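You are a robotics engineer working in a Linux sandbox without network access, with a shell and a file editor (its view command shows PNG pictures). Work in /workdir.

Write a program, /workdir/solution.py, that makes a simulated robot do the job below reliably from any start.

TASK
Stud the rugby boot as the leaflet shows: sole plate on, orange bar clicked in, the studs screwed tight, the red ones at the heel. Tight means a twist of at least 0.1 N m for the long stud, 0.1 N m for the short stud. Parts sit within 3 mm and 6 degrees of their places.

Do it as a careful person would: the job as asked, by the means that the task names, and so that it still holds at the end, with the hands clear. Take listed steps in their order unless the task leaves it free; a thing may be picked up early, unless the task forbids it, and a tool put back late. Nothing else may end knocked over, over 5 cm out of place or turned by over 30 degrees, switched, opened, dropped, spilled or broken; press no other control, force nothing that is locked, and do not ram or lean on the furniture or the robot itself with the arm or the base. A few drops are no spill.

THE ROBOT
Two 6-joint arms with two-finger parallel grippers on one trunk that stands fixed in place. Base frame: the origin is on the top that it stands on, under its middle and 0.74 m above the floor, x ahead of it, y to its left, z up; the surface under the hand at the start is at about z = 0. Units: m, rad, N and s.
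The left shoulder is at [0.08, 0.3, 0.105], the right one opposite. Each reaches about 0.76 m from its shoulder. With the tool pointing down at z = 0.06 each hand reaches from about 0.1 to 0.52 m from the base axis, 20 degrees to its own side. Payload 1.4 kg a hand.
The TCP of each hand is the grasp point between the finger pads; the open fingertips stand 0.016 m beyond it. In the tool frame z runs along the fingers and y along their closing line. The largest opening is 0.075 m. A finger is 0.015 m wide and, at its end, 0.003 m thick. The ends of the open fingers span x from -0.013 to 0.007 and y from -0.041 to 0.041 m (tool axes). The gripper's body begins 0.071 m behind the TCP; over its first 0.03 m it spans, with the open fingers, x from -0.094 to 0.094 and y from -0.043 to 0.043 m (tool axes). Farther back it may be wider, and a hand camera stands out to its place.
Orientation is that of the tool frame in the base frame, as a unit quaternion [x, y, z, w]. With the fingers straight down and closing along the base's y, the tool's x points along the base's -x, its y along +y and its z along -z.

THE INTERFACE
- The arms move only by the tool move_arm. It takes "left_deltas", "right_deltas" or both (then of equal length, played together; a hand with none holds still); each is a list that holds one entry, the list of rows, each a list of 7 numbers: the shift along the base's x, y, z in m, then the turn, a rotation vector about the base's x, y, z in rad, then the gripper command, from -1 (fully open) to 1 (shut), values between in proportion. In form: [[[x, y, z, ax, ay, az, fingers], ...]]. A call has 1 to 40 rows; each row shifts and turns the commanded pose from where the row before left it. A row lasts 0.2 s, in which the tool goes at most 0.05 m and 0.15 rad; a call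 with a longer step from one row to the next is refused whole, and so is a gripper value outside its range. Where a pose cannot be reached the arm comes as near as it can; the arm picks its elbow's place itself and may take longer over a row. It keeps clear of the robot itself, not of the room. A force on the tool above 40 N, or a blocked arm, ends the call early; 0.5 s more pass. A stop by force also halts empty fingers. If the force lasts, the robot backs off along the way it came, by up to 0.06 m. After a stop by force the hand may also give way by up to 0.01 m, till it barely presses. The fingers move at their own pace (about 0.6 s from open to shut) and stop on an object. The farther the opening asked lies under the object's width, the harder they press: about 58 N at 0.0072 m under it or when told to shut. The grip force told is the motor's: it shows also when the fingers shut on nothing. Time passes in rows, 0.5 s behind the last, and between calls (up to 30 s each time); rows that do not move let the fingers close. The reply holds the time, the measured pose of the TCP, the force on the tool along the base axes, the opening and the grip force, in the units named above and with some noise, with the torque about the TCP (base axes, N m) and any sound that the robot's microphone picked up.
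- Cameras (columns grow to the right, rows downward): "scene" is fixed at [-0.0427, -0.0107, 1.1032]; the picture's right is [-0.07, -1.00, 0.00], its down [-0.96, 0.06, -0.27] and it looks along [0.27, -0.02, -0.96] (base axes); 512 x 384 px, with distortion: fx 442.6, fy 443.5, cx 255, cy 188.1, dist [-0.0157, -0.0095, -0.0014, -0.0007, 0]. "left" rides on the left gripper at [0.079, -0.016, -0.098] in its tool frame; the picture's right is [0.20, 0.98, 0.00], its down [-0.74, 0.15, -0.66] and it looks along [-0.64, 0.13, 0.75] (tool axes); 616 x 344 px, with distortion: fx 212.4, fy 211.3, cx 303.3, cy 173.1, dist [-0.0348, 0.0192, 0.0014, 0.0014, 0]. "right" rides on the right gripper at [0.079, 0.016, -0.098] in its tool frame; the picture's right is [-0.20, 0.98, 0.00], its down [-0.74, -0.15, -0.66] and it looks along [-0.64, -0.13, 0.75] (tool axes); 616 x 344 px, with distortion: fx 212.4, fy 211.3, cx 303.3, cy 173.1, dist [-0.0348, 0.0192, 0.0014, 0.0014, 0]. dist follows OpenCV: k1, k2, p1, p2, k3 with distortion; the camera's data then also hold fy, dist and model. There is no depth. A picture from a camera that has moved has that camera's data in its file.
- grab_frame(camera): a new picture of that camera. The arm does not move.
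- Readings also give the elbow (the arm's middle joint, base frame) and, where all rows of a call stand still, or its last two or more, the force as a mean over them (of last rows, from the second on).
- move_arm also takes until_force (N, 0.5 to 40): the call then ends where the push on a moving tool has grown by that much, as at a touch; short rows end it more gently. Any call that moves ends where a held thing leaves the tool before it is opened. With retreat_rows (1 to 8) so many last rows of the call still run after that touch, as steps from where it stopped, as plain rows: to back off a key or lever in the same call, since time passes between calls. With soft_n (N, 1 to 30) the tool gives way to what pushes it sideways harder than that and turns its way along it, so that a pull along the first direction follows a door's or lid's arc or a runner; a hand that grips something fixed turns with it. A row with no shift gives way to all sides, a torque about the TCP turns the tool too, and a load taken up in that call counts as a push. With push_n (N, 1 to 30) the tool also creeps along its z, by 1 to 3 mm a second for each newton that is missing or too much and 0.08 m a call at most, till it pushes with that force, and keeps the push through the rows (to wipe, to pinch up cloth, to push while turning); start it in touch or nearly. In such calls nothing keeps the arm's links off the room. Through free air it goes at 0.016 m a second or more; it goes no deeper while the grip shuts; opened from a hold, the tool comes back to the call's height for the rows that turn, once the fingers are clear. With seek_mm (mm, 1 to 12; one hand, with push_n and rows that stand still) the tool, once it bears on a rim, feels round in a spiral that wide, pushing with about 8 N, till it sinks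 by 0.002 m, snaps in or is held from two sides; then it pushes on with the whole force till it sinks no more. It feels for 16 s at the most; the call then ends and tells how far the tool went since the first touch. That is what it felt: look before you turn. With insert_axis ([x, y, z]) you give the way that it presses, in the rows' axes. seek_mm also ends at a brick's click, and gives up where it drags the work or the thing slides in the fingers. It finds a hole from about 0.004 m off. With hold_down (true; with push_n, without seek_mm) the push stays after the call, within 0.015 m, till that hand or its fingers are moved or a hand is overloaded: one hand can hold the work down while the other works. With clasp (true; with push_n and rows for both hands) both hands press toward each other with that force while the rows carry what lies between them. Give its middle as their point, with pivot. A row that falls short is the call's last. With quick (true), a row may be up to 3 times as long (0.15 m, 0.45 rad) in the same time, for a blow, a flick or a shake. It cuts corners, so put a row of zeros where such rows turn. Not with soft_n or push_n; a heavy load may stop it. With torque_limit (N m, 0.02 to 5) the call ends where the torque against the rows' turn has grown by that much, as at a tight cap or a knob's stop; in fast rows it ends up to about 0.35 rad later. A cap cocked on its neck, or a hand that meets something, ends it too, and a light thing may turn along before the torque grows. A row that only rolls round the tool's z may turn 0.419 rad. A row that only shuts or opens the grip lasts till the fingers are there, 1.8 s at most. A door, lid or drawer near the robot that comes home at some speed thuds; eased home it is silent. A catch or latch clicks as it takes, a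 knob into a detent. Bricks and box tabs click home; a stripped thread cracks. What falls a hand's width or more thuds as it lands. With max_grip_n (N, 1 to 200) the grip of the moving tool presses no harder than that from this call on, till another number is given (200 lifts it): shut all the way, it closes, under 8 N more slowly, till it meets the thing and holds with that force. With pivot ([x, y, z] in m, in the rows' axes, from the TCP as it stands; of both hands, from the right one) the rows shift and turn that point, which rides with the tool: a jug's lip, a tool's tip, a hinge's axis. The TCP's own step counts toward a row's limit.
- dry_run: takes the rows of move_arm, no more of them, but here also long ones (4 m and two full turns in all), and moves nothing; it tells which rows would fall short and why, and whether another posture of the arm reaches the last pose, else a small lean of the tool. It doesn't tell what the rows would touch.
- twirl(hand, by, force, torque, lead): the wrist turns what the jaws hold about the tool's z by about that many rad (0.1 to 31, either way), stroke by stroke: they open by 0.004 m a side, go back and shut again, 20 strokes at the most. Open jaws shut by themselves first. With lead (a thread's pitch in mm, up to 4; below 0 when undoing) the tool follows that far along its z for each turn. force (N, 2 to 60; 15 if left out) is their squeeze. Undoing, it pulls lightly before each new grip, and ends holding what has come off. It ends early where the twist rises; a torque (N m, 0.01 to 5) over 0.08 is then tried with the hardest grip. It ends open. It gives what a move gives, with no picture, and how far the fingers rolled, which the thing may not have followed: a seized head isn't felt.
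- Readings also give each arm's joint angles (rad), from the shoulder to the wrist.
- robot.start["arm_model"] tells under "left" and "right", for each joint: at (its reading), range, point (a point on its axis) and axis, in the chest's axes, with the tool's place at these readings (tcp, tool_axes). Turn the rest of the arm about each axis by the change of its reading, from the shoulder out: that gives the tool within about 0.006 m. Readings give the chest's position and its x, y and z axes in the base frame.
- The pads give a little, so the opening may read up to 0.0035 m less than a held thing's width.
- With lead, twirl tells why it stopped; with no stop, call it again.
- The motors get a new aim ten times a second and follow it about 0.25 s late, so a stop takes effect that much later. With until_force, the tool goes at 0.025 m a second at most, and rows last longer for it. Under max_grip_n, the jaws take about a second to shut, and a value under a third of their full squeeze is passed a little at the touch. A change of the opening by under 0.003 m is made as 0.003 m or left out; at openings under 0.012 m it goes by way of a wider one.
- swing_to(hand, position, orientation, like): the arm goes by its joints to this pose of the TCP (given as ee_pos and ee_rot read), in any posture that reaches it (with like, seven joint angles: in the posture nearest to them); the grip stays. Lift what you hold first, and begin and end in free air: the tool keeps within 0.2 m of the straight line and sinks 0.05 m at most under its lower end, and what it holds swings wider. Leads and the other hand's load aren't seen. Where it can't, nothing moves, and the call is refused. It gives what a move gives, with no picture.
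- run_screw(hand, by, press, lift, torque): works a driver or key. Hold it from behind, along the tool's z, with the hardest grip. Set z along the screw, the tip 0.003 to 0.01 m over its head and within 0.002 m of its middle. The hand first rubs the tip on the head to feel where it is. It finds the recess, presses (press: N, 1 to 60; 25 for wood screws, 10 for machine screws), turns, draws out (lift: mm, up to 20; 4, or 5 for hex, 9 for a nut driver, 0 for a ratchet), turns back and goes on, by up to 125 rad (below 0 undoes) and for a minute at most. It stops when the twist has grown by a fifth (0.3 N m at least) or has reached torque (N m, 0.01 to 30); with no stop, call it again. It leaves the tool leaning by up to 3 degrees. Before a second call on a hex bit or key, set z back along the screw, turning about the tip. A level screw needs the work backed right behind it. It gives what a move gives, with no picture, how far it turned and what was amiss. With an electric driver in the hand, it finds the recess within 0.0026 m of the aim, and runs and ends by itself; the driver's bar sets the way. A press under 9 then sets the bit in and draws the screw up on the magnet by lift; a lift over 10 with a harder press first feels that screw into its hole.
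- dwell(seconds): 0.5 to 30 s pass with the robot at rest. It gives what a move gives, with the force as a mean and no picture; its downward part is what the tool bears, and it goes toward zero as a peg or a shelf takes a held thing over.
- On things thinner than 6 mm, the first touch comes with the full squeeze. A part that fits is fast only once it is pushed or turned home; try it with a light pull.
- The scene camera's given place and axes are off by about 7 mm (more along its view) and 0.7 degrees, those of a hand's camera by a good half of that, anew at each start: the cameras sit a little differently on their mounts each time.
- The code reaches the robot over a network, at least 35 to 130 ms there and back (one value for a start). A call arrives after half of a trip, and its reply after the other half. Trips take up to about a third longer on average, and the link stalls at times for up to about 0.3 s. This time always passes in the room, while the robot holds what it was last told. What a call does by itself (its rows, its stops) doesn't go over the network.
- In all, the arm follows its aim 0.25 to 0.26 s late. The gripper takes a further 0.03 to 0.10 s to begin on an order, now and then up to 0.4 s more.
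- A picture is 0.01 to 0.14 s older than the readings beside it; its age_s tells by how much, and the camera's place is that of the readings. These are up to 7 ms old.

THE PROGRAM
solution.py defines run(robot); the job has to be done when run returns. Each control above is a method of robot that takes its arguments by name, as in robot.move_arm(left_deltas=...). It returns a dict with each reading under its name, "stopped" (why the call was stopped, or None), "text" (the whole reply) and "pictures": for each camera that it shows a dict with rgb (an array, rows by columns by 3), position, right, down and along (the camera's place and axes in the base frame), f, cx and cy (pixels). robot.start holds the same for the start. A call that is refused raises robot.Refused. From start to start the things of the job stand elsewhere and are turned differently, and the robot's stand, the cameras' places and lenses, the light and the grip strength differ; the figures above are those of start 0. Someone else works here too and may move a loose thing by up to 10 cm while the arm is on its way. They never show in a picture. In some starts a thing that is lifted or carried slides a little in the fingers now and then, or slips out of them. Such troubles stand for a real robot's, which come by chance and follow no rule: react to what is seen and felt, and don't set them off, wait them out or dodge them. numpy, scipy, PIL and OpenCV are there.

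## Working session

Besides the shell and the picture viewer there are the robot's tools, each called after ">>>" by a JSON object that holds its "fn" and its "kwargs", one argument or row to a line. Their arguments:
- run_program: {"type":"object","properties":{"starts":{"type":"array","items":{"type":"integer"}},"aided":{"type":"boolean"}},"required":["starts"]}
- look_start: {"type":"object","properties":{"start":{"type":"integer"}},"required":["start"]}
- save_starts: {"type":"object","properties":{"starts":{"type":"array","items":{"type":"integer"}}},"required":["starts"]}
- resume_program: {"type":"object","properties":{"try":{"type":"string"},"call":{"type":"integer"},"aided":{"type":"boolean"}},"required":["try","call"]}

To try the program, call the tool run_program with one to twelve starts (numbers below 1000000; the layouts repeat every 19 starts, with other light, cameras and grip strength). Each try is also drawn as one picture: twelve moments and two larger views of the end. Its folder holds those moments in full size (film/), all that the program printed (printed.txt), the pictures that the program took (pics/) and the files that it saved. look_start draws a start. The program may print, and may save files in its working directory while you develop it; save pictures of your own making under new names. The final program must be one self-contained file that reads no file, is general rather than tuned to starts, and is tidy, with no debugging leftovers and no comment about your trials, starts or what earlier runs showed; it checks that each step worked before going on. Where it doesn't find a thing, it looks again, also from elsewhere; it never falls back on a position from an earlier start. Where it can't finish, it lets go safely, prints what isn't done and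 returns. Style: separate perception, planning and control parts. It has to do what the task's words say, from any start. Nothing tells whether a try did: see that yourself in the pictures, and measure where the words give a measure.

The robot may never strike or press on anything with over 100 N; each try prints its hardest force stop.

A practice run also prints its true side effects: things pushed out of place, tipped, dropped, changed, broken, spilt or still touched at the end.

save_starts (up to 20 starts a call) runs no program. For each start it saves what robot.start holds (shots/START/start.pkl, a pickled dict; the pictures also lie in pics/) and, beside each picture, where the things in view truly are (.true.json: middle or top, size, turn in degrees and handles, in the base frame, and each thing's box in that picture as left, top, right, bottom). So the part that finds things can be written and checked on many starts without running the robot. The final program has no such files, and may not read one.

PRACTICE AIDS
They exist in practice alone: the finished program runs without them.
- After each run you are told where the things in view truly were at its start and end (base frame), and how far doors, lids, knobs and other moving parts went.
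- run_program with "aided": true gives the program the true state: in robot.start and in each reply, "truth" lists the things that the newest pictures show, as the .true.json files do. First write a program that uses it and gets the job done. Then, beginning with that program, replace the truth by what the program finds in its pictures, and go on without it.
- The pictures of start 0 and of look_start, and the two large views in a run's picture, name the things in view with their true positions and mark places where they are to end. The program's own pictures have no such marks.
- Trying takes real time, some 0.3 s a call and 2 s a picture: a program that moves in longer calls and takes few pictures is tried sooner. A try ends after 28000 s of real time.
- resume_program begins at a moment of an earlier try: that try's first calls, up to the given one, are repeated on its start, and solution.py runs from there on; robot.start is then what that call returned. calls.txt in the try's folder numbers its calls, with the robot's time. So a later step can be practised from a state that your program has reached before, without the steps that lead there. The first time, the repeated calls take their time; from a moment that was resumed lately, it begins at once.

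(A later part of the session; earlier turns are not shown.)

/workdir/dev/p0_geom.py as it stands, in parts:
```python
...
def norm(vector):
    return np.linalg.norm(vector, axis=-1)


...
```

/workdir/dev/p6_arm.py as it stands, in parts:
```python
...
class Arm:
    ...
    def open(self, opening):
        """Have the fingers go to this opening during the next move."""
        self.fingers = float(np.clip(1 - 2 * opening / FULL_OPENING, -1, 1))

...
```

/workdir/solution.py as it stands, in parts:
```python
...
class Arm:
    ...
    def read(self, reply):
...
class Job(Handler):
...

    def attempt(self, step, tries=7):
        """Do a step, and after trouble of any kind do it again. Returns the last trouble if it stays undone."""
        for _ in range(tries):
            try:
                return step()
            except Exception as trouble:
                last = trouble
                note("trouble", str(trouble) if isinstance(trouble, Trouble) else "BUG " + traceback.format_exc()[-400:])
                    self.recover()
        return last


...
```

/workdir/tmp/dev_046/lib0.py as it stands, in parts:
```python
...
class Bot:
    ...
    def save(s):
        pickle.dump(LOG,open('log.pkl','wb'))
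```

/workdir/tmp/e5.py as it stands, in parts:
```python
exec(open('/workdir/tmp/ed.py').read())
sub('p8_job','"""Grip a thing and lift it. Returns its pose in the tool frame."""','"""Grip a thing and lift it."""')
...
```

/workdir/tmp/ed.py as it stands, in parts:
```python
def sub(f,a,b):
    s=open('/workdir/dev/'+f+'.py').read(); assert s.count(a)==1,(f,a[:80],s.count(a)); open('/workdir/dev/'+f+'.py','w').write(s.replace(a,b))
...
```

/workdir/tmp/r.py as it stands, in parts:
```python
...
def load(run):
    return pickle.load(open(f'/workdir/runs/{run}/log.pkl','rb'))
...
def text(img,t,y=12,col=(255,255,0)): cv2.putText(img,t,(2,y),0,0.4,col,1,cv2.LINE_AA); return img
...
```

```bash
cd /workdir && python - <<'E'
import pickle,glob,numpy as np
np.set_printoptions(precision=1,suppress=True,linewidth=170)
R=[]
for f in sorted(glob.glob('runs/0[345]*/log.pkl')):
    if int(f[5:8])<39: continue
    L=pickle.load(open(f,'rb'))
    for k,e in L[1:]:
        if k=='note' and e['tag']=='pressed':
            t=[x for x in e['truth'] if x['name']=='torsion bar']
            R.append((round(e['a'][0]*1000),bool(e['a'][1]),round(np.linalg.norm(e['a'][3])*1000,1),f[5:18],t[0]['centre'][2] if t else None,t[0]['tilt'] if t else None))
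for r in sorted(R):
    if r[0]>=19 or not r[1]: print(r)
print(len(R))
E
```

```text
(19, True, np.float64(4.5), '041_start72/l', 0.145, 0)
(19, True, np.float64(4.9), '039_start24/l', 0.145, 0)
(19, True, np.float64(5.7), '044_start98/l', 0.145, 0)
(19, True, np.float64(5.9), '043_start76/l', 0.145, 0)
(19, True, np.float64(6.2), '039_start48/l', 0.145, 0)
(19, True, np.float64(6.3), '041_start68/l', 0.145, 0)
(19, True, np.float64(6.9), '041_start63/l', 0.145, 0)
(19, True, np.float64(7.0), '043_start92/l', 0.145, 0)
(19, True, np.float64(7.2), '044_start105/', 0.145, 0)
(19, True, np.float64(7.3), '046_start111/', 0.145, 0)
(19, True, np.float64(7.9), '044_start111/', 0.145, 0)
(22, False, np.float64(12.4), '041_start64/l', 0.15, 1)
(22, True, np.float64(6.1), '044_start95/l', 0.145, 0)
(22, True, np.float64(6.7), '039_start23/l', 0.145, 0)
(22, True, np.float64(8.6), '051_start204/', 0.145, 0)
(22, True, np.float64(9.1), '046_start97/l', 0.145, 0)
(22, True, np.float64(11.2), '039_start37/l', 0.145, 0)
(25, False, np.float64(12.8), '051_start194/', 0.147, 2)
(28, False, np.float64(12.3), '046_start116/', 0.146, 1)
(28, False, np.float64(12.4), '041_start68/l', 0.148, 5)
(28, False, np.float64(12.8), '051_start194/', 0.146, 2)
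(28, False, np.float64(12.9), '039_start48/l', 0.147, 5)
(31, False, np.float64(12.1), '041_start72/l', 0.15, 2)
(31, False, np.float64(12.7), '043_start80/l', 0.148, 6)
(31, False, np.float64(13.0), '043_start93/l', 0.15, 1)
(31, True, np.float64(12.7), '051_start205/', 0.145, 0)
(34, False, np.float64(8.5), '041_start72/l', 0.15, 1)
(34, False, np.float64(9.1), '043_start93/l', 0.146, 2)
(34, False, np.float64(10.9), '043_start80/l', 0.147, 5)
(34, False, np.float64(10.9), '043_start93/l', 0.146, 2)
(34, False, np.float64(11.1), '043_start80/l', 0.147, 5)
(34, False, np.float64(11.3), '043_start80/l', 0.147, 5)
(34, False, np.float64(11.6), '039_start48/l', 0.147, 5)
(34, False, np.float64(11.6), '041_start72/l', 0.15, 1)
(34, False, np.float64(12.0), '043_start93/l', 0.15, 2)
(34, False, np.float64(12.1), '044_start100/', 0.15, 2)
(34, False, np.float64(13.5), '043_start93/l', 0.15, 1)
(34, True, np.float64(10.9), '043_start93/l', 0.145, 0)
84
```

```bash
cd /workdir && python - <<'E'
exec(open('/workdir/tmp/ed.py').read())
sub('p8_job','def attempt(self, step, tries=7):','def attempt(self, step, tries=10):')
E
python final.py && python tmp/lint.py; grep -n "traceback\|note(\|truth\|open(\|pickle\|BUG" solution.py | grep -v "\.open(\|def open"; sed -n 1,30p dev/p0_geom.py; sed -n 122,243p dev/p2_calib.py; cat dev/p1_plan.py dev/p4b_spots.py
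```

```text
2413 lines
unused def run
unused arg camera q
unused arg camera lag
unused arg seen_from eye
undefined set()
long []
"""Studs a rugby boot: sole plate on, orange bar clicked in, two red heel studs and four grey studs screwed tight.

Perception finds the things by their edges and calibrates the soft arms from the same pictures. Planning picks
viewpoints, grips and free paths. Control does the steps one by one, checks each, and repeats one that fails.
"""
import contextlib
import copy
import functools
import itertools
from dataclasses import dataclass
from typing import NamedTuple

import cv2
import numpy as np
from scipy.spatial import ConvexHull
from scipy.spatial.transform import Rotation

# ======================================================================================
# Geometry
# ======================================================================================

X, Y, Z = np.eye(3)
MM = 0.001


def rot(vector):
    return Rotation.from_rotvec(vector).as_matrix()


def rotvec(matrix):
class Calibration:
    """Where an arm's tool and camera truly are, given its motors' readings.

    The rows of `values` are the joints' offsets, their sag for each N m, their backlash, the twist of
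    the camera on its mount and the twist of the arm's foot.
    """

    SPREAD = 0.001 * np.array([[7, 5, 5, 30, 25, 50], [0.01, 0.3, 0.4, 3, 5, 0.3], [0.7] * 6,
                               [3, 2.5, 4.5, 4.5, 4.5, 7], [7, 3, 2, 3.5, 4.5, 3]])
    USUAL = 0.001 * np.array([[0, 5, 3, 0, 0, 0], [0, 0.55, 0.7, 6, 23, 0], [-3.3, -0.8, 0, -0.5, -0.3, -0.7],
                              [0] * 6, [4.5, 0, -1.5, 0, -16, 0]])
    MASSES = np.array([1.4, 1.0, 0.45, 0.4, 0.6])

    def __init__(self, chain, mount):
        self.chain, self.mount, self.values = chain, mount, self.USUAL.copy()

    def weight(self, q):
        """The torque that the arm's own weight puts on each joint."""
        axis, point, T = self.chain.axes(q)
        hand = T[..., :3, 3] + T[..., :3, :3] @ (-0.044, 0, -0.09)
        centres = np.stack([point[..., 1:3, :].mean(-2), point[..., 2:4, :].mean(-2),
                            point[..., 4, :] + 0.04 * axis[..., 4, :], point[..., 4, :], hand], axis=-2)
        borne = np.triu(np.ones((6, 6)))[:, 1:] * self.MASSES
        lever = borne @ centres - borne.sum(1)[:, None] * point
        return (np.cross(lever, -9.81 * Z) * axis).sum(-1)

    def bend(self, q, lag, values):
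        return values[0] + values[1] * self.weight(q) + values[2] * lag

    def tool(self, q, lag, values=None):
        values = self.values if values is None else values
        return twist(values[4]) @ self.chain.forward(q + self.bend(q, lag, values))

    def lens(self, values=None):
        """The camera's pose in the tool frame."""
        return self.mount @ twist((self.values if values is None else values)[3])

    def camera(self, q, lag, values=None):
        return self.tool(q, lag, values) @ self.lens(values)

    def motors(self, T, lag=0.0):
        """The readings at which the tool truly has these poses."""
        true = self.chain.inverse(inv(twist(self.values[4])) @ T)
        return true - self.bend(true - self.bend(true, lag, self.values), lag, self.values)


class FixedCamera:
    """Where the scene camera truly is; `values` is its twist from the place that is told."""

    SPREAD = np.array([[0.005, 0.005, 0.012, 0.01, 0.01, 0.01]])
    USUAL = np.zeros((1, 6))

    def __init__(self, picture):
        axes = np.array([picture["right"], picture["down"], picture["along"]]).T
        self.told, self.values = pose(picture["position"], rot(rotvec(axes))), self.USUAL.copy()

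    def lens(self, values=None):
        return self.told @ twist((self.values if values is None else values)[0])

    def camera(self, q, lag, values=None):
        return self.lens(values)


class Shape:
    """The arm as a set of balls, with its fingers at some opening and with what it carries."""

    def __init__(self, calibration, opening, load=()):
        self.calibration, self.chain, lens = calibration, calibration.chain, calibration.lens()[:3, 3]
        finger = FINGER_BALLS + (0, opening / 2, 0, 0)
        camera = [(lens[0] + 0.008, 1.1 * lens[1], lens[2] - 0.012, 0.018),
                  (0.05, 0.7 * lens[1], -0.117, 0.012), (0.02, 0.4 * lens[1], -0.12, 0.012)]
        self.tool = np.vstack([finger, finger * (1, -1, 1, 1), camera, BODY_BALLS, np.reshape(load, (-1, 4))])
        self.radii = np.r_[self.tool[:, 3], [0.04] * 3, [0.04] * 6, [0.045] * 5]
        self.margins = np.r_[0.001 + 0.06 * norm(self.tool[:, :3] - PINCH), [0.015] * 14]

    def balls(self, q):
        points, neck, T = self.chain.frames(q + self.calibration.bend(q, 0, self.calibration.values))
        shoulder, elbow, knuckle, wrist = (points[:, k, None] for k in range(4))
        tool = self.tool[:, :3] @ T[:, :3, :3].transpose(0, 2, 1) + T[:, None, :3, 3]
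        motor = wrist + np.array([0.035, 0.07])[:, None] * neck[:, None, :, 0]
        up = np.cross(knuckle - elbow, neck[:, None, :, 1]) / self.chain.fore
        share = np.linspace(0, 1, 6)[:, None]
        fore = elbow + share * (knuckle - elbow) + 0.055 * np.minimum(4 * share, 1 - share) * up
        upper = shoulder + share[1:] * (elbow - shoulder)
        return apply(twist(self.calibration.values[4]), np.concatenate([tool, motor, knuckle, fore, upper], axis=1))

    def body_distance(self, q, points):
        """How far points are from the clamps, and from this arm's foot, shoulder and upper arm."""
        base, (shoulder, elbow) = self.chain.base, self.chain.frames(q)[0][:, :2, None].transpose(1, 0, 2, 3)
        limbs = ((base * (1, 1, 0), base, 0.048), (shoulder - 0.04 * Z, shoulder, 0.048), (shoulder, elbow, 0.05))
        distances = [clamp.distance(points) for clamp in CLAMPS]
        for a, b, radius in limbs:
            share = np.clip(((points - a) * (b - a)).sum(-1) / ((b - a) ** 2).sum(-1), 0, 1)
            distances.append(norm(points - a - share[..., None] * (b - a)) - radius)
        return np.min(distances, axis=0)

    def gaps(self, q, obstacles):
        """For each joint vector, each ball's gap to the table, the obstacles and the robot's body."""
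        q, hand = np.atleast_2d(q), len(self.tool)
        balls = self.balls(q)
        gap = np.min([balls[..., 2]] + [obstacle.distance(balls) for obstacle in obstacles], axis=0)
        body = self.body_distance(q, balls[:, :hand + 3])
        near = body.min(1) < 0.07
        T = self.chain.forward(q[near])
        told = self.body_distance(q[near], self.tool[:, :3] @ T[:, :3, :3].transpose(0, 2, 1) + T[:, None, :3, 3])
        body[near, :hand] = np.minimum(body[near, :hand], told - GUARD)
        gap[:, :hand + 3] = np.minimum(gap[:, :hand + 3], body)
        return gap - self.radii

    def clearance(self, q, obstacles):
        return self.gaps(q, obstacles).min(1)

    def ease(self, tools, obstacles, rises=(0, 0.04)):
        """How freely the arm takes these poses and those above them: not at all at 0, with room to spare at 1."""
        q = np.array([self.calibration.motors(pose(rise * Z) @ tools) for rise in rises])
        ease = np.minimum(self.chain.slack(q).min(0) / 0.1, 1.5)
        for level in q:
            hopeful = np.flatnonzero(ease > 0)
            for first in range(0, len(hopeful), 200):
                some = hopeful[first:first + 200]
                ease[some] = np.minimum(ease[some], (self.gaps(level[some], obstacles) / self.margins).min(1))
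        return ease


# ======================================================================================
# Planning: paths
# ======================================================================================

JOINT_WEIGHT = np.array([0.4, 0.4, 0.35, 0.25, 0.17, 0.1])      # tool travel (m) for one rad


def joint_line(a, b, step=0.012):
    count = max(1, int(np.ceil(norm((b - a) * JOINT_WEIGHT) / step)))
    return a + (b - a) * np.arange(1, count + 1)[:, None] / count


def find_path(shape, start, goal, obstacles, margin=0.02):
    """Corner points of a free joint path (RRT-Connect, then shortened), or None."""
    chain, rng = shape.chain, np.random.default_rng(0)
    ends = np.array([start, goal])
    room = shape.clearance(ends, obstacles) - 0.002

    def free(a, b):
        line = joint_line(a, b)
        needed = (room + 0.25 * norm((line[:, None] - ends) * JOINT_WEIGHT)).min(1)
        ok = shape.clearance(line, obstacles) >= np.minimum(needed, margin)
        return len(line) if ok.all() else int(np.argmin(ok)), line

    def joined(a, b):
        count, line = free(a, b)
        return count == len(line)

    def grow(tree, target):
        near = int(np.argmin(norm((np.array([q for q, _ in tree]) - target) * JOINT_WEIGHT)))
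        count, line = free(tree[near][0], target)
        if count:
            tree.append((line[count - 1] if count == len(line) else line[(count - 1) * 2 // 3], near))
        return count > 0, count == len(line)

    def branch(tree):
        nodes, k = [], len(tree) - 1
        while k is not None:
            nodes.append(tree[k][0])
            k = tree[k][1]
        return nodes

    if joined(start, goal):
        return [goal]
    trees = [[(start, None)], [(goal, None)]]
    for attempt in range(1200):
        spread = np.array([0.2, 0.4, 0.4, 0.4, 0.3, 0.3]) * min(0.5 + attempt / 100, 2)
        sample = start + rng.random() * (goal - start) + rng.normal(size=6) * spread - [0, 0.15, 0.15, 0, 0, 0]
        sample = np.clip(sample, np.maximum(chain.low + 0.04, [-9, -0.9, 0.45, -9, -1.2, -9]),
                         np.minimum(chain.high - 0.04, [9, 9, 9, 9, 1.2, 9]))
        first, second = trees[attempt % 2], trees[1 - attempt % 2]
        if grow(first, sample)[0] and grow(second, first[-1][0])[1]:
            path = branch(trees[0])[::-1] + branch(trees[1])[1:]
            break
    else:
        return None
    for _ in range(40):
        if len(path) < 3:
            break
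        i, j = np.sort(rng.choice(len(path) - 1, 2, replace=False))
        a, b = (path[k] + rng.random() * (path[k + 1] - path[k]) for k in (i, j))
        if joined(a, b):
            path = path[:i + 1] + [a, b] + path[j + 1:]
    corners, k = [], 0
    while k < len(path) - 1:
        k = next((j for j in range(len(path) - 1, k + 1, -1) if joined(path[k], path[j])), k + 1)
        corners.append(path[k])
    return corners


def paced(chain, corners, step):
    """Points along a joint path, a row apart; they come closer at its ends and corners."""
    path = []
    for a, b in zip(corners, corners[1:]):
        T = chain.forward(a + (b - a) * np.linspace(0, 1, 9)[:, None])
        moves = untwist(inv(T[:-1]) @ T[1:])
        rows = 8 * max(norm(moves[:, :3]).max(), norm(moves[:, 3:]).max() * min(0.27, step / 0.1)) / step
        pace = np.r_[0.5, np.ones(max(int(np.ceil(rows - 1.25)), 0)), 0.5, 0.25]
        path += list(a + (b - a) * (np.cumsum(pace) / pace.sum())[:, None])


def between(A, B, step, spot=PINCH):
    """Tool poses from A to B that take `spot` along a straight line."""
    a, b, turn = apply(A, spot), apply(B, spot), rotvec(B[:3, :3] @ A[:3, :3].T)
    count = int(max(1, np.ceil(norm(b - a) / step), np.ceil(norm(turn) / min(6 * step, 0.13))))
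    return np.array([at(a + (b - a) * s, rot(turn * s) @ A[:3, :3], spot) for s in np.arange(1, count + 1) / count])


# A stud's frame has its origin on the seat, z toward the tip of the cone and x through a corner of the hex.
HEX_FLATS, HEX_HEIGHT, SHANK, PITCH = 0.017, 0.008, 0.007, 0.0008
ON_CORNERS = 0.0172          # the fingers' opening reads more than this on a stud's corners, less on its flats
STUD_LENGTH = {"long": 0.0208, "short": 0.0169}
BAR_CORNERS = MM * np.array([(s * x, y, z) for s in (-1, 1) for y in (-7, 7) for x, z in ((30, 0), (30, 7), (18, 14))])


def ring(radius, z, count):
    return np.array([radius * direction(angle) + z * Z for angle in np.arange(count) * 2 * np.pi / count])


def stud_solid(length):
    corner = HEX_FLATS / np.sqrt(3)
    pieces = [(corner, 0, corner, HEX_HEIGHT, 6), (0.0076, HEX_HEIGHT - MM, 0.0061, length, 20),
              (0.0023, MM, 0.0023, -SHANK, 10)]
    return Solid([np.vstack([ring(r0, z0, n), ring(r1, z1, n)]) for r0, z0, r1, z1, n in pieces], 0.0015)


@dataclass
class Piece:
    """A kind of small part: its shape, its middle and size, the edge length (mm) that makes a sighting, and
    the ways it can lie: tilt about y, roll about z, and how much (mm of edge) speaks against that way."""
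    model: Solid
    middle: np.ndarray
    radius: float
    enough: float
    attitudes: tuple

    @property
    def reach(self):
        """How far round a point it is looked for."""
        return 0.35 * self.radius + 0.004

    def rests(self):
        return [(self.lying(tilt, roll), doubt) for tilt, roll, doubt in self.attitudes]

    def lying(self, tilt, roll):
        """Its pose when it lies so with its middle over the origin."""
        R = rot(np.radians(tilt) * Y) @ rot(np.radians(roll) * Z)
        return pose((*-(R @ self.middle)[:2], -(self.model.corners @ R[2]).min()), R)


PIECES = {
    "long": Piece(stud_solid(STUD_LENGTH["long"]), 0.009 * Z, 0.014, 20,
                  ((100, 30, 0), (106, 0, 0.5), (180, 0, 6), (49, 30, 6), (0, 0, 6))),
    "short": Piece(stud_solid(STUD_LENGTH["short"]), 0.007 * Z, 0.013, 16,
                   ((90, 30, 0), (105, 30, 1.5), (112, 0, 1.5), (180, 0, 6), (49, 30, 6), (0, 0, 6))),
    "bar": Piece(Solid([BAR_CORNERS], 0.003), 0.007 * Z, 0.031, 45, ((0, 0, 0), (90, 90, 8), (180, 0, 12))),
}


@dataclass
class Part:
    """A thing to pick up: its pose, the height of what it rests on, and its scores for each way of lying."""
    kind: str
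    T: np.ndarray
    ground: float
    score: float = 0.0
    evidence: np.ndarray = 0.0

    @property
    def middle(self):
        return apply(self.T, PIECES[self.kind].middle if self.kind in PIECES else (0, 0, 0))

    @property
    def tilt(self):
        return np.arccos(np.clip(self.T[2, 2], -1, 1))

    @property
    def on_end(self):
        return abs(self.T[2, 2]) > 0.95

    @property
    def upset(self):
        """Whether it lies so that no grip can seat it."""
        return self.T[2, 2] < (-0.95 if self.kind in STUD_LENGTH else 0.5)


def pixel_shifts(view, point, reach):
    """A grid of shifts in the picture that covers so many metres round a point."""
    count = reach * view.focal[0] / norm(point - view.camera[:3, 3])
    steps = np.arange(-np.ceil(count), count + 1, max(1, count // 10))
    return np.stack(np.meshgrid(steps, steps), axis=-1).reshape(-1, 2)


def locate(view, kind, point, ground, rests, reach, evidence=0.0):
    """The part near a point, in the likeliest of these rest poses; `evidence` is from an earlier look."""
    piece, to_camera, eye = PIECES[kind], inv(view.camera), view.camera[:3, 3]
    shifts, yaws = pixel_shifts(view, point, reach), np.radians(np.arange(0, 360, 6))
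    poses = [to_camera @ flat_pose(*point[:2], yaw, ground) for yaw in yaws]
    scores = np.array([scan([view], Placed(piece.model, rest), poses, shifts) - doubt for rest, doubt in rests])
    evidence = evidence + scores.max(2)
    i, k = np.unravel_index(evidence.argmax(), evidence.shape)
    rest = rests[i][0]
    middle = np.r_[point[:2], ground + apply(rest, piece.middle)[2]]
    ray = view.camera[:3, :3] @ view.rays(view.pixels(middle) + shifts[scores[i, k].argmax()])[0]
    place = flat_pose(*(eye + ray * (middle[2] - eye[2]) / ray[2])[:2], yaws[k], ground)
    spread = (0.002, 0.002, 0.0003, 0.01, 0.01, 0.08)
    fit = track(view, Placed(piece.model, rest), to_camera @ place, spread, (2, 1.5, 1.5))
    return Part(kind, view.camera @ fit.M @ rest, ground, scores[i, k].max(), evidence)


def ramp(value, low, high):
    return np.clip((value - low) / (high - low), 0, 1)


def tints(rgb, seen):
    """How red, how grey and how orange each cell of a plan view is against the table round it."""
    r, g, b = np.moveaxis(np.log(rgb + 6), -1, 0)
    shades = np.dstack([r - g, g - b, g / 2])
    shades -= np.median(shades[seen], axis=0)
    coded = np.clip(128 + 150 * shades * seen[..., None], 0, 255).astype(np.uint8)
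    ruddy, yellow, bright = np.moveaxis(shades - (cv2.medianBlur(coded, 25) - 128.0) / 150, -1, 0)
    strong, orange = ramp(ruddy, 0.25, 0.5), ramp(yellow - 0.15 * ruddy, 0, 0.12)
    grey = 0.6 * ramp(-ruddy - yellow, 0.04, 0.25) * ramp(bright, -0.2, 0)
    return np.dstack([strong * (1 - orange), grey, strong * orange])


def plan_grid(area, cell=0.0025):
    xs, ys = (np.arange(low, high, cell) for low, high in area)
    return np.stack(np.meshgrid(xs, ys, [0.0], indexing="ij"), axis=-1)[:, :, 0]


def find_spots(views, points):
    """For each kind of small part, the grid points where its colour shows and how clearly, the clearest first."""
    colours, sight = np.zeros(points.shape), np.zeros(points.shape[:2])
    for view in views:
        pixels, way = view.pixels(points), view.camera[:3, 3] - points
        sharpness = np.minimum((view.focal[0] * 0.0025 * way[..., 2] / norm(way) ** 2) ** 2, 4)
        seen = view.sees(pixels) & (sharpness > 0.2)
        if seen.sum() > 500:
            colours += (seen * sharpness)[..., None] * tints(view.sample(view.rgb, pixels), seen)
            sight += seen * sharpness
    red, grey, orange = np.moveaxis(colours / (sight[..., None] + 0.3), -1, 0)
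    spots = {}
    for kind, colour, rivals, size in (("long", red, orange, 2), ("short", grey, 0.15 * (sight < 0.13), 2),
                                       ("bar", orange, 0, 4)):
        near = cv2.GaussianBlur(colour, (0, 0), size)
        clear = near - 2 * cv2.GaussianBlur(colour + rivals, (0, 0), 4 * size)
        peaks = np.argwhere((near == cv2.dilate(near, np.ones((4 * size + 1,) * 2))) & (clear > 0.07))
        spots[kind] = sorted(((points[i, j], clear[i, j]) for i, j in peaks), key=lambda spot: -spot[1])
    return spots
```

```bash
cd /workdir && cp solution.py tmp/sol_final1.py && cp -r dev tmp/dev_051 && python -c "import solution" && tail -32 solution.py && md5sum solution.py
```

```text
        """A stud that the fingers keep missing before they have turned it much has left its hole."""
        stud = self.screwing
        if stud is None or stud.hole is not hole or (stud.misses > 1 and stud.turned < 2 * STROKE):
            self.start_stud(kind, hole)
        self.screw_down(self.screwing)

    def attempt(self, step, tries=10):
        """Do a step, and after trouble of any kind do it again. Returns the last trouble if it stays undone."""
        for _ in range(tries):
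            try:
                return step()
            except Exception as trouble:
                last = trouble
                    self.recover()
        return last


def run(robot):
    job = Job(robot)
    steps = [("find the boot", job.survey), ("put the sole plate on", job.fit_plate),
             ("click the orange bar in", job.fit_bar)]
    steps += [(f"screw a {NAMES[kind]} tight in hole {k + 1}", functools.partial(job.fit_stud, kind, hole))
              for k, (kind, hole) in enumerate(zip(STUDS, HOLES))]
    for k, (_, step) in enumerate(steps):
        trouble = job.attempt(step)
        if trouble:
            print(f"Stopped: {trouble}. Not done:", "; ".join(name for name, _ in steps[k:]))
            break
    else:
        print("The boot is studded.")
    job.attempt(job.park)
27e6e65f5dcbca359ab7c1b6ad73f54d  solution.py
```

>>> {"fn": "run_program", "kwargs": {
  "starts": [209,210,211,212,213,214,215,216,217,218,219,220]
}}

```text
start 209: the program ran to its end; ended at 2360 s after 809 calls; force stops 0; side effects: none; picture: runs/052_start209/film.png
truly, at the start (base frame, m): sole plate middle [0.509, 0.336, 0.015], turned -9.0 degrees; torsion bar middle [0.256, 0.108, 0.007], turned 61.0 degrees; long stud middle [0.43, -0.173, 0.009], turned 2.0 degrees; long stud middle [0.293, -0.332, 0.022], turned -90.0 degrees; short stud middle [0.152, -0.091, 0.009], turned -133.0 degrees; short stud middle [0.154, -0.168, 0.009], turned -71.0 degrees; short stud middle [0.428, -0.287, 0.009], turned 61.0 degrees; short stud middle [0.482, -0.372, 0.009], turned -43.0 degrees; stud holder middle [0.32, -0.28, 0.008], turned -90.0 degrees; sole plate rest middle [0.51, 0.34, 0.006], turned -9.0 degrees; leaflet middle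 [0.616, -0.069, 0.133], turned -104.0 degrees
truly, at the end (base frame, m): sole plate middle [0.366, 0.0, 0.14], turned -90.0 degrees; torsion bar middle [0.369, 0.037, 0.145], turned 89.0 degrees; long stud middle [0.391, 0.105, 0.15], turned -178.0 degrees; long stud middle [0.348, 0.105, 0.15], turned 66.0 degrees; short stud middle [0.337, -0.037, 0.148], turned -161.0 degrees; short stud middle [0.338, -0.097, 0.148], turned -149.0 degrees; short stud middle [0.397, -0.037, 0.148], turned 172.0 degrees; short stud middle [0.388, -0.097, 0.148], turned -165.0 degrees; stud holder middle [0.319, -0.281, 0.008], turned -90.0 degrees; sole plate rest middle [0.51, 0.34, 0.006], turned -9.0 degrees
The boot is studded.

start 210: the program ran to its end; ended at 2562 s after 905 calls; force stops 0; side effects: none; picture: runs/052_start210/film.png
truly, at the start (base frame, m): sole plate middle [0.278, 0.266, 0.015], turned -19.0 degrees; torsion bar middle [0.206, 0.14, 0.007], turned 169.0 degrees; long stud middle [0.354, -0.204, 0.022], turned -77.0 degrees; short stud middle [0.114, -0.123, 0.009], turned 41.0 degrees; short stud middle [0.199, -0.309, 0.009], turned 114.0 degrees; short stud middle [0.365, -0.255, 0.02], turned -77.0 degrees; short stud middle [0.397, -0.384, 0.009], turned -26.0 degrees; stud holder middle [0.339, -0.261, 0.008], turned -77.0 degrees; sole plate rest middle [0.279, 0.269, 0.006], turned -19.0 degrees; leaflet middle [0.631, 0.027, 0.133], turned -78.0 degrees
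truly, at the end (base frame, m): sole plate middle [0.366, 0.0, 0.14], turned -90.0 degrees; torsion bar middle [0.369, 0.037, 0.145], turned 91.0 degrees; long stud middle [0.348, 0.105, 0.15], turned -127.0 degrees; long stud middle [0.391, 0.105, 0.15], turned -120.0 degrees; short stud middle [0.337, -0.037, 0.148], turned 177.0 degrees; short stud middle [0.338, -0.097, 0.148], turned -162.0 degrees; short stud middle [0.397, -0.037, 0.148], turned -108.0 degrees; short stud middle [0.388, -0.097, 0.148], turned -170.0 degrees; stud holder middle [0.338, -0.261, 0.008], turned -77.0 degrees; sole plate rest middle [0.279, 0.269, 0.006], turned -19.0 degrees
The boot is studded.

start 211: the program ran to its end; ended at 2514 s after 868 calls; force stops 0; side effects: none; picture: runs/052_start211/film.png
truly, at the start (base frame, m): sole plate middle [0.735, -0.157, 0.015], turned -112.0 degrees; torsion bar middle [0.491, 0.121, 0.007], turned -107.0 degrees; long stud middle [0.287, -0.16, 0.009], turned 162.0 degrees; long stud middle [0.071, 0.113, 0.009], turned 52.0 degrees; short stud middle [0.265, 0.177, 0.009], turned 69.0 degrees; short stud middle [0.197, 0.115, 0.02], turned -153.0 degrees; short stud middle [0.225, -0.153, 0.009], turned -15.0 degrees; leaflet middle [0.383, -0.396, 0.133], turned -179.0 degrees; stud holder middle [0.209, 0.091, 0.008], turned -153.0 degrees; sole plate rest middle [0.738, -0.158, 0.006], turned -112.0 degrees
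truly, at the end (base frame, m): sole plate middle [0.4, -0.066, 0.14], turned -180.0 degrees; torsion bar middle [0.437, -0.069, 0.145], turned 0.0 degrees; long stud middle [0.505, -0.091, 0.15], turned -99.0 degrees; long stud middle [0.505, -0.048, 0.15], turned 132.0 degrees; short stud middle [0.363, -0.037, 0.148], turned 81.0 degrees; short stud middle [0.303, -0.088, 0.148], turned 176.0 degrees; short stud middle [0.363, -0.097, 0.148], turned -146.0 degrees; short stud middle [0.303, -0.038, 0.148], turned -156.0 degrees; leaflet middle [0.383, -0.396, 0.133], turned -179.0 degrees
The boot is studded.

start 212: the program ran to its end; ended at 2382 s after 805 calls; force stops 0; side effects: none; picture: runs/052_start212/film.png
truly, at the start (base frame, m): sole plate middle [0.325, 0.363, 0.015], turned -4.0 degrees; torsion bar middle [0.275, 0.244, 0.007], turned 114.0 degrees; long stud middle [0.41, -0.227, 0.022], turned -98.0 degrees; long stud middle [0.223, -0.198, 0.009], turned 78.0 degrees; short stud middle [0.117, 0.033, 0.009], turned -153.0 degrees; short stud middle [0.224, -0.136, 0.009], turned -124.0 degrees; short stud middle [0.402, -0.279, 0.02], turned -98.0 degrees; short stud middle [0.394, -0.33, 0.02], turned -98.0 degrees; stud holder middle [0.375, -0.275, 0.008], turned -98.0 degrees; sole plate rest middle [0.325, 0.366, 0.006], turned -4.0 degrees; leaflet middle [0.674, 0.044, 0.133], turned -93.0 degrees
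truly, at the end (base frame, m): sole plate middle [0.366, 0.05, 0.14], turned -90.0 degrees; torsion bar middle [0.369, 0.087, 0.145], turned 90.0 degrees; long stud middle [0.391, 0.155, 0.15], turned -150.0 degrees; short stud middle [0.397, 0.013, 0.148], turned -176.0 degrees; short stud middle [0.388, -0.047, 0.148], turned -169.0 degrees; short stud middle [0.337, 0.013, 0.148], turned 20.0 degrees; short stud middle [0.338, -0.047, 0.148], turned 25.0 degrees; sole plate rest middle [0.325, 0.366, 0.006], turned -4.0 degrees; stud holder middle [0.374, -0.276, 0.008], turned -98.0 degrees
The boot is studded.

start 213: the program ran to its end; ended at 917 s after 510 calls; force stops 0; side effects: none; picture: runs/052_start213/film.png
truly, at the start (base frame, m): sole plate middle [0.294, 0.353, 0.015], turned 16.0 degrees; long stud middle [0.347, -0.228, 0.022], turned -90.0 degrees; long stud middle [0.41, -0.414, 0.009], turned 54.0 degrees; short stud middle [0.25, -0.149, 0.009], turned 37.0 degrees; short stud middle [0.14, -0.212, 0.009], turned 21.0 degrees; short stud middle [0.456, -0.229, 0.009], turned 16.0 degrees; short stud middle [0.459, -0.348, 0.009], turned -174.0 degrees; stud holder middle [0.32, -0.28, 0.008], turned -90.0 degrees; sole plate rest middle [0.293, 0.357, 0.006], turned 16.0 degrees; leaflet middle [0.619, -0.067, 0.133], turned -82.0 degrees
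truly, at the end (base frame, m): sole plate middle [0.364, 0.024, 0.145], turned -82.0 degrees; torsion bar middle [0.171, 0.056, 0.007], turned 31.0 degrees; long stud middle [0.347, -0.228, 0.022], turned -90.0 degrees; long stud middle [0.41, -0.414, 0.009], turned 54.0 degrees; short stud middle [0.25, -0.149, 0.009], turned 37.0 degrees; short stud middle [0.14, -0.212, 0.009], turned 21.0 degrees; short stud middle [0.456, -0.229, 0.009], turned 16.0 degrees; short stud middle [0.459, -0.348, 0.009], turned -174.0 degrees; sole plate rest middle [0.293, 0.357, 0.006], turned 16.0 degrees; stud holder middle [0.32, -0.28, 0.008], turned -90.0 degrees
Stopped: the orange bar has not clicked in. Not done: click the orange bar in; screw a red stud tight in hole 1; screw a red stud tight in hole 2; screw a grey stud tight in hole 3; screw a grey stud tight in hole 4; screw a grey stud tight in hole 5; screw a grey stud tight in hole 6

start 214: the program ran to its end; ended at 2633 s after 959 calls; force stops 0; side effects: none; picture: runs/052_start214/film.png
truly, at the start (base frame, m): sole plate middle [0.411, 0.406, 0.015], turned -26.0 degrees; torsion bar middle [0.279, 0.244, 0.007], turned -178.0 degrees; long stud middle [0.343, -0.141, 0.009], turned 94.0 degrees; long stud middle [0.13, -0.232, 0.009], turned 115.0 degrees; short stud middle [0.206, -0.162, 0.02], turned -116.0 degrees; short stud middle [0.183, -0.208, 0.02], turned -116.0 degrees; short stud middle [0.394, -0.296, 0.009], turned 180.0 degrees; short stud middle [0.439, -0.31, 0.009], turned 39.0 degrees; sole plate rest middle [0.413, 0.41, 0.006], turned -26.0 degrees; stud holder middle [0.207, -0.22, 0.008], turned -116.0 degrees; leaflet middle [0.555, -0.02,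 0.133], turned -101.0 degrees
truly, at the end (base frame, m): sole plate middle [0.316, 0.05, 0.14], turned -90.0 degrees; torsion bar middle [0.319, 0.087, 0.145], turned -90.0 degrees; long stud middle [0.342, 0.155, 0.15], turned 171.0 degrees; long stud middle [0.299, 0.155, 0.15], turned 175.0 degrees; sole plate rest middle [0.413, 0.41, 0.006], turned -26.0 degrees; stud holder middle [0.214, -0.228, 0.008], turned -114.0 degrees
The boot is studded.

start 215: the program ran to its end; ended at 2557 s after 980 calls; force stops 0; side effects: none; picture: runs/052_start215/film.png
truly, at the start (base frame, m): sole plate middle [0.347, 0.271, 0.015], turned 0.0 degrees; long stud middle [0.347, -0.228, 0.022], turned -90.0 degrees; long stud middle [0.146, -0.289, 0.009], turned -117.0 degrees; short stud middle [0.248, -0.106, 0.009], turned -77.0 degrees; short stud middle [0.157, -0.342, 0.009], turned -36.0 degrees; short stud middle [0.439, -0.242, 0.009], turned 122.0 degrees; short stud middle [0.473, -0.424, 0.009], turned -108.0 degrees; sole plate rest middle [0.347, 0.274, 0.006], turned 0.0 degrees; stud holder middle [0.32, -0.28, 0.008], turned -90.0 degrees; leaflet middle [0.717, -0.013, 0.133], turned -84.0 degrees
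truly, at the end (base frame, m): sole plate middle [0.367, 0.0, 0.14], turned -90.0 degrees; torsion bar middle [0.369, 0.037, 0.145], turned -89.0 degrees; long stud middle [0.349, 0.105, 0.15], turned -147.0 degrees; long stud middle [0.392, 0.105, 0.15], turned 153.0 degrees; short stud middle [0.337, -0.037, 0.148], turned -128.0 degrees; short stud middle [0.388, -0.097, 0.148], turned -167.0 degrees; short stud middle [0.397, -0.037, 0.148], turned -151.0 degrees; short stud middle [0.338, -0.097, 0.148], turned -171.0 degrees; stud holder middle [0.32, -0.28, 0.008], turned -90.0 degrees; sole plate rest middle [0.347, 0.274, 0.006], turned 0.0 degrees
The boot is studded.

start 216: the program ran to its end; ended at 2377 s after 866 calls; force stops 0; side effects: none; picture: runs/052_start216/film.png
truly, at the start (base frame, m): sole plate middle [0.512, 0.452, 0.015], turned -15.0 degrees; torsion bar middle [0.382, 0.372, 0.007], turned 158.0 degrees; long stud middle [0.226, 0.018, 0.022], turned -135.0 degrees; long stud middle [0.168, -0.101, 0.009], turned 126.0 degrees; short stud middle [0.221, 0.143, 0.009], turned 73.0 degrees; short stud middle [0.167, 0.106, 0.009], turned -176.0 degrees; short stud middle [0.259, -0.049, 0.009], turned -148.0 degrees; short stud middle [0.156, -0.221, 0.009], turned -43.0 degrees; sole plate rest middle [0.513, 0.456, 0.006], turned -15.0 degrees; leaflet middle [0.551, -0.039, 0.133], turned -138.0 degrees; stud holder middle [0.169, 0.0, 0.008], turned -135.0 degrees
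truly, at the end (base frame, m): sole plate middle [0.4, 0.165, 0.14], turned -135.0 degrees; torsion bar middle [0.428, 0.19, 0.145], turned -135.0 degrees; long stud middle [0.462, 0.252, 0.15], turned -154.0 degrees; long stud middle [0.493, 0.222, 0.15], turned 170.0 degrees; short stud middle [0.348, 0.082, 0.148], turned 174.0 degrees; short stud middle [0.312, 0.117, 0.148], turned -158.0 degrees; short stud middle [0.396, 0.117, 0.148], turned 106.0 degrees; short stud middle [0.354, 0.16, 0.148], turned -157.0 degrees; sole plate rest middle [0.513, 0.456, 0.006], turned -15.0 degrees
The boot is studded.

start 217: the program ran to its end; ended at 2351 s after 833 calls; force stops 0; side effects: none; picture: runs/052_start217/film.png
truly, at the start (base frame, m): sole plate middle [0.298, 0.267, 0.015], turned 1.0 degrees; torsion bar middle [0.218, 0.02, 0.007], turned 64.0 degrees; long stud middle [0.35, -0.223, 0.009], turned -33.0 degrees; long stud middle [0.241, -0.47, 0.009], turned 0.0 degrees; short stud middle [0.185, -0.107, 0.009], turned -77.0 degrees; short stud middle [0.221, -0.182, 0.009], turned -65.0 degrees; short stud middle [0.427, -0.338, 0.009], turned -63.0 degrees; short stud middle [0.315, -0.465, 0.009], turned 19.0 degrees; stud holder middle [0.27, -0.33, 0.008], turned -90.0 degrees; sole plate rest middle [0.298, 0.27, 0.006], turned 1.0 degrees; leaflet middle [0.55, -0.066, 0.133], turned -111.0 degrees
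truly, at the end (base frame, m): sole plate middle [0.317, -0.05, 0.14], turned -90.0 degrees; torsion bar middle [0.319, -0.013, 0.145], turned 90.0 degrees; long stud middle [0.341, 0.055, 0.15], turned -135.0 degrees; long stud middle [0.298, 0.055, 0.15], turned -143.0 degrees; short stud middle [0.338, -0.147, 0.148], turned -161.0 degrees; short stud middle [0.288, -0.147, 0.148], turned -162.0 degrees; short stud middle [0.347, -0.087, 0.148], turned -138.0 degrees; short stud middle [0.287, -0.087, 0.148], turned -138.0 degrees; stud holder middle [0.27, -0.33, 0.008], turned -90.0 degrees; sole plate rest middle [0.298, 0.27, 0.006], turned 1.0 degrees
The boot is studded.

start 218: the program ran to its end; ended at 2357 s after 828 calls; force stops 0; side effects: none; picture: runs/052_start218/film.png
truly, at the start (base frame, m): sole plate middle [0.291, 0.404, 0.015], turned -7.0 degrees; torsion bar middle [0.319, 0.226, 0.007], turned 96.0 degrees; long stud middle [0.541, -0.187, 0.009], turned -54.0 degrees; long stud middle [0.205, -0.254, 0.009], turned 99.0 degrees; short stud middle [0.227, -0.069, 0.009], turned -124.0 degrees; short stud middle [0.293, -0.23, 0.02], turned -90.0 degrees; short stud middle [0.347, -0.23, 0.02], turned -90.0 degrees; short stud middle [0.452, -0.301, 0.009], turned 2.0 degrees; stud holder middle [0.32, -0.23, 0.008], turned -90.0 degrees; sole plate rest middle [0.291, 0.407, 0.006], turned -7.0 degrees; leaflet middle [0.728, 0.129, 0.133], turned -92.0 degrees
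truly, at the end (base frame, m): sole plate middle [0.366, 0.05, 0.14], turned -90.0 degrees; torsion bar middle [0.369, 0.087, 0.145], turned 90.0 degrees; long stud middle [0.391, 0.155, 0.15], turned -176.0 degrees; long stud middle [0.348, 0.155, 0.15], turned -129.0 degrees; short stud middle [0.397, 0.013, 0.148], turned -178.0 degrees; short stud middle [0.338, -0.047, 0.148], turned -120.0 degrees; short stud middle [0.388, -0.047, 0.148], turned 178.0 degrees; short stud middle [0.337, 0.013, 0.148], turned -153.0 degrees; sole plate rest middle [0.291, 0.407, 0.006], turned -6.0 degrees; stud holder middle [0.318, -0.23, 0.008], turned -90.0 degrees
The boot is studded.

start 219: the program ran to its end; ended at 2217 s after 772 calls; force stops 0; side effects: none; picture: runs/052_start219/film.png
truly, at the start (base frame, m): sole plate middle [0.418, 0.365, 0.015], turned 28.0 degrees; long stud middle [0.252, -0.069, 0.009], turned 122.0 degrees; long stud middle [0.415, -0.436, 0.009], turned 85.0 degrees; short stud middle [0.2, -0.111, 0.009], turned -66.0 degrees; short stud middle [0.156, -0.198, 0.009], turned -120.0 degrees; short stud middle [0.347, -0.28, 0.02], turned -90.0 degrees; short stud middle [0.494, -0.345, 0.009], turned 71.0 degrees; sole plate rest middle [0.417, 0.368, 0.006], turned 28.0 degrees; stud holder middle [0.32, -0.28, 0.008], turned -90.0 degrees; leaflet middle [0.651, -0.037, 0.133], turned -78.0 degrees
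truly, at the end (base frame, m): sole plate middle [0.367, 0.0, 0.14], turned -90.0 degrees; torsion bar middle [0.369, 0.037, 0.145], turned -89.0 degrees; long stud middle [0.391, 0.105, 0.15], turned -143.0 degrees; long stud middle [0.348, 0.105, 0.15], turned -145.0 degrees; short stud middle [0.388, -0.097, 0.148], turned -166.0 degrees; short stud middle [0.337, -0.037, 0.148], turned 170.0 degrees; short stud middle [0.338, -0.097, 0.148], turned -47.0 degrees; short stud middle [0.397, -0.037, 0.148], turned -133.0 degrees; stud holder middle [0.319, -0.279, 0.008], turned -90.0 degrees; sole plate rest middle [0.417, 0.368, 0.006], turned 28.0 degrees
The boot is studded.

start 220: the program ran to its end; ended at 2642 s after 972 calls; force stops 0; side effects: none; picture: runs/052_start220/film.png
truly, at the start (base frame, m): sole plate middle [0.256, 0.443, 0.015], turned -21.0 degrees; torsion bar middle [0.294, 0.235, 0.007], turned -121.0 degrees; long stud middle [0.42, -0.092, 0.009], turned 114.0 degrees; long stud middle [0.364, -0.164, 0.009], turned 84.0 degrees; short stud middle [0.233, -0.088, 0.02], turned -124.0 degrees; short stud middle [0.204, -0.131, 0.02], turned -124.0 degrees; short stud middle [0.537, -0.064, 0.009], turned -59.0 degrees; short stud middle [0.473, -0.236, 0.009], turned 115.0 degrees; sole plate rest middle [0.257, 0.446, 0.006], turned -21.0 degrees; stud holder middle [0.226, -0.146, 0.008], turned -124.0 degrees; leaflet middle [0.708, -0.008, 0.133], turned -82.0 degrees
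truly, at the end (base frame, m): sole plate middle [0.366, 0.1, 0.14], turned -90.0 degrees; torsion bar middle [0.369, 0.137, 0.145], turned -90.0 degrees; long stud middle [0.391, 0.205, 0.15], turned 176.0 degrees; long stud middle [0.348, 0.205, 0.15], turned -59.0 degrees; short stud middle [0.388, 0.003, 0.148], turned -95.0 degrees; short stud middle [0.338, 0.003, 0.148], turned -12.0 degrees; short stud middle [0.397, 0.063, 0.148], turned 175.0 degrees; short stud middle [0.337, 0.063, 0.148], turned -139.0 degrees; sole plate rest middle [0.257, 0.446, 0.006], turned -21.0 degrees; stud holder middle [0.227, -0.146, 0.008], turned -124.0 degrees
The boot is studded.
```

View /workdir/runs/052_start213/film.png

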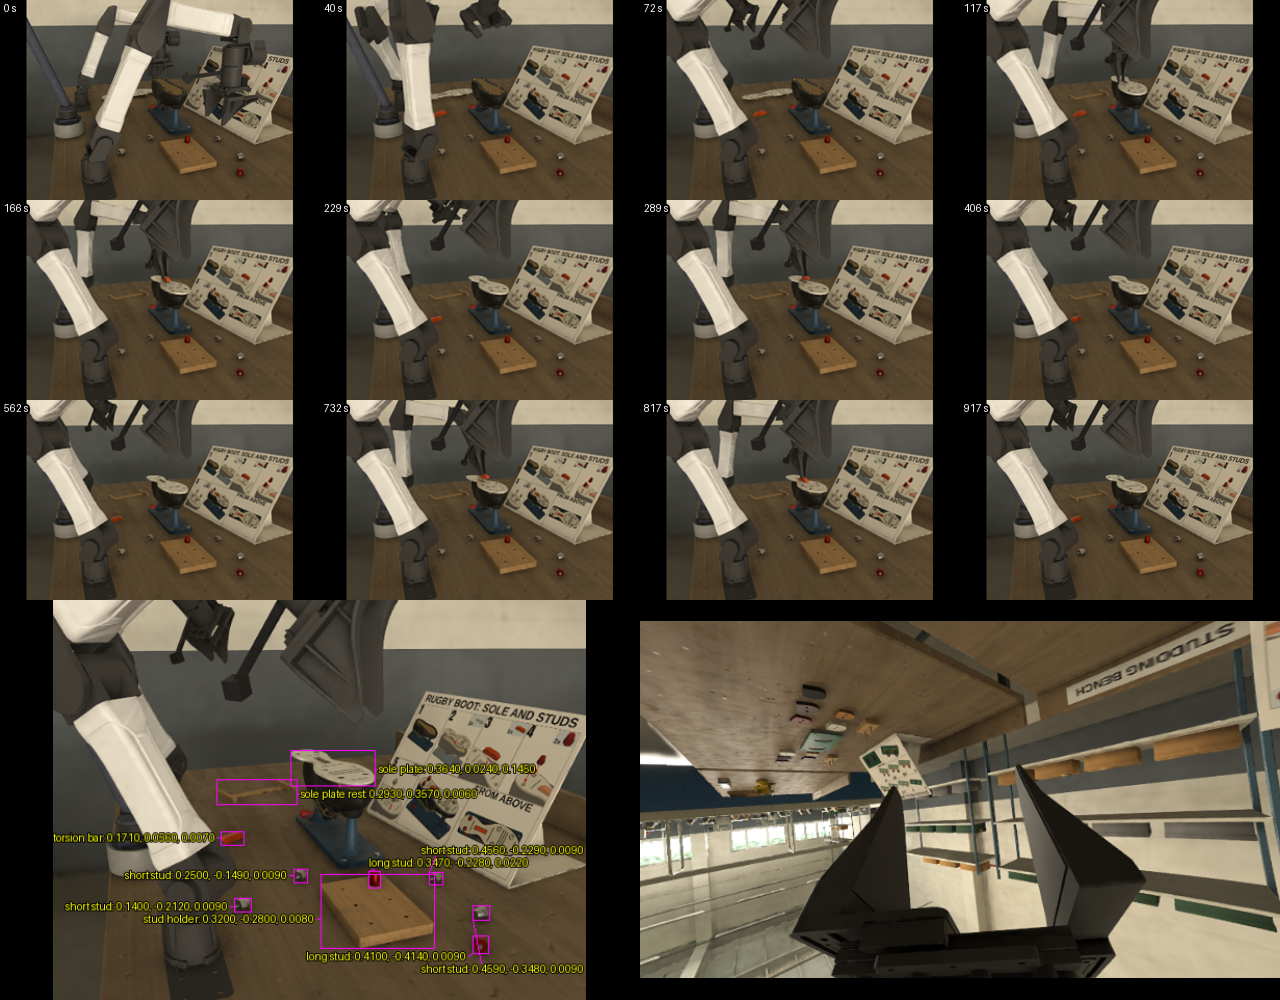

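```bash
cd /workdir; md5sum solution.py; ls runs/052_start213/pics | grep png | tr '\n' ' '; grep grab runs/052_start213/calls.txt | awk '{printf "%s:%s ", $1,$2}'
```

```text
27e6e65f5dcbca359ab7c1b6ad73f54d  solution.py
000_left.png 000_right.png 000_scene.png 004_scene.png 006_left.png 009_left.png 011_left.png 014_left.png 018_right.png 021_right.png 023_right.png 026_right.png 031_right.png 033_right.png 037_left.png 040_left.png 042_left.png 045_left.png 049_left.png 059_left.png 071_left.png 074_left.png 077_left.png 086_left.png 088_left.png 098_left.png 100_left.png 108_left.png 110_left.png 123_left.png 129_left.png 132_scene.png 134_left.png 136_left.png 138_left.png 141_left.png 144_right.png 147_right.png 149_right.png 151_right.png 155_left.png 158_left.png 167_left.png 169_left.png 199_left.png 205_left.png 208_left.png 216_left.png 218_left.png 244_left.png 250_left.png 253_left.png 261_left.png 263_left.png 290_left.png 296_left.png 299_left.png 306_left.png 309_left.png 315_left.png 317_left.png 343_left.png 349_left.png 352_left.png 359_left.png 361_left.png 387_left.png 392_left.png 395_left.png 403_left.png 405_left.png 428_left.png 434_left.png 437_left.png 444_left.png 446_left.png 471_left.png 478_left.png 481_left.png 488_left.png 490_left.png 513_left.png 518_left.png 521_left.png 529_left.png 531_left.png 558_left.png 3:8.3 5:11.6 7:16.3 9:19.1 11:26.8 14:35.3 16:39.8 18:42.6 20:50.3 23:63.8 25:67.2 28:76.8 30:80.2 32:84.2 34:90.6 37:96.4 45:109.2 55:126.3 57:130.1 60:135.7 67:148.4 69:149.8 78:161.4 80:162.8 87:172.5 89:173.9 100:192.6 105:204.9 107:210.5 109:214.0 111:218.5 113:221.2 115:229.1 118:239.2 120:243.7 122:246.4 124:254.1 127:264.9 130:273.0 138:286.0 140:287.3 167:323.5 172:339.0 175:346.8 182:359.0 184:360.4 209:395.2 214:411.3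 217:418.8 224:430.8 226:432.2 252:469.2 257:485.9 260:493.7 267:505.1 269:506.5 275:515.1 277:516.4 302:551.5 307:568.3 310:575.9 317:588.5 319:589.9 343:624.0 348:640.6 351:648.2 358:659.5 360:660.9 383:693.9 388:710.0 391:717.7 398:728.5 400:729.9 424:764.1 430:781.7 433:789.7 440:802.1 442:803.4 464:835.0 469:850.8 472:858.1 479:870.4 481:871.8 507:907.0 
```

```bash
cd /workdir && python -c "
from PIL import Image,ImageDraw
N=['071_left','086_left','088_left','098_left','100_left','108_left','110_left','123_left']
W,H=616,344
o=Image.new('RGB',(W*2,H*4))
for i,n in enumerate(N):
    m=Image.open(f'runs/052_start213/pics/{n}.png').convert('RGB'); ImageDraw.Draw(m).text((4,4),n,fill=(255,255,0)); o.paste(m,((i%2)*W,(i//2)*H))
o.save('tmp/a.png')"; sed -n 64,102p runs/052_start213/calls.txt | tr '\n' ';'
```

```text
64 140.7 s move_arm;65 142.7 s move_arm;66 148.3 s move_arm;67 148.4 s grab_frame;68 149.7 s move_arm;69 149.8 s grab_frame;70 151.7 s move_arm;71 152.8 s move_arm;72 153.8 s move_arm;73 155.2 s move_arm;74 156.6 s move_arm;75 158.3 s move_arm;76 159.5 s move_arm;77 161.3 s move_arm;78 161.4 s grab_frame;79 162.7 s move_arm;80 162.8 s grab_frame;81 164.7 s move_arm;82 166.3 s move_arm;83 167.7 s move_arm;84 169.5 s move_arm;85 170.7 s move_arm;86 172.5 s move_arm;87 172.5 s grab_frame;88 173.8 s move_arm;89 173.9 s grab_frame;90 175.8 s move_arm;91 177.4 s move_arm;92 178.8 s move_arm;93 180.0 s move_arm;94 181.2 s move_arm;95 186.9 s move_arm;96 188.3 s move_arm;97 189.9 s move_arm;98 190.9 s move_arm;99 192.5 s move_arm;100 192.6 s grab_frame;101 193.7 s move_arm;102 195.5 s move_arm;
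```

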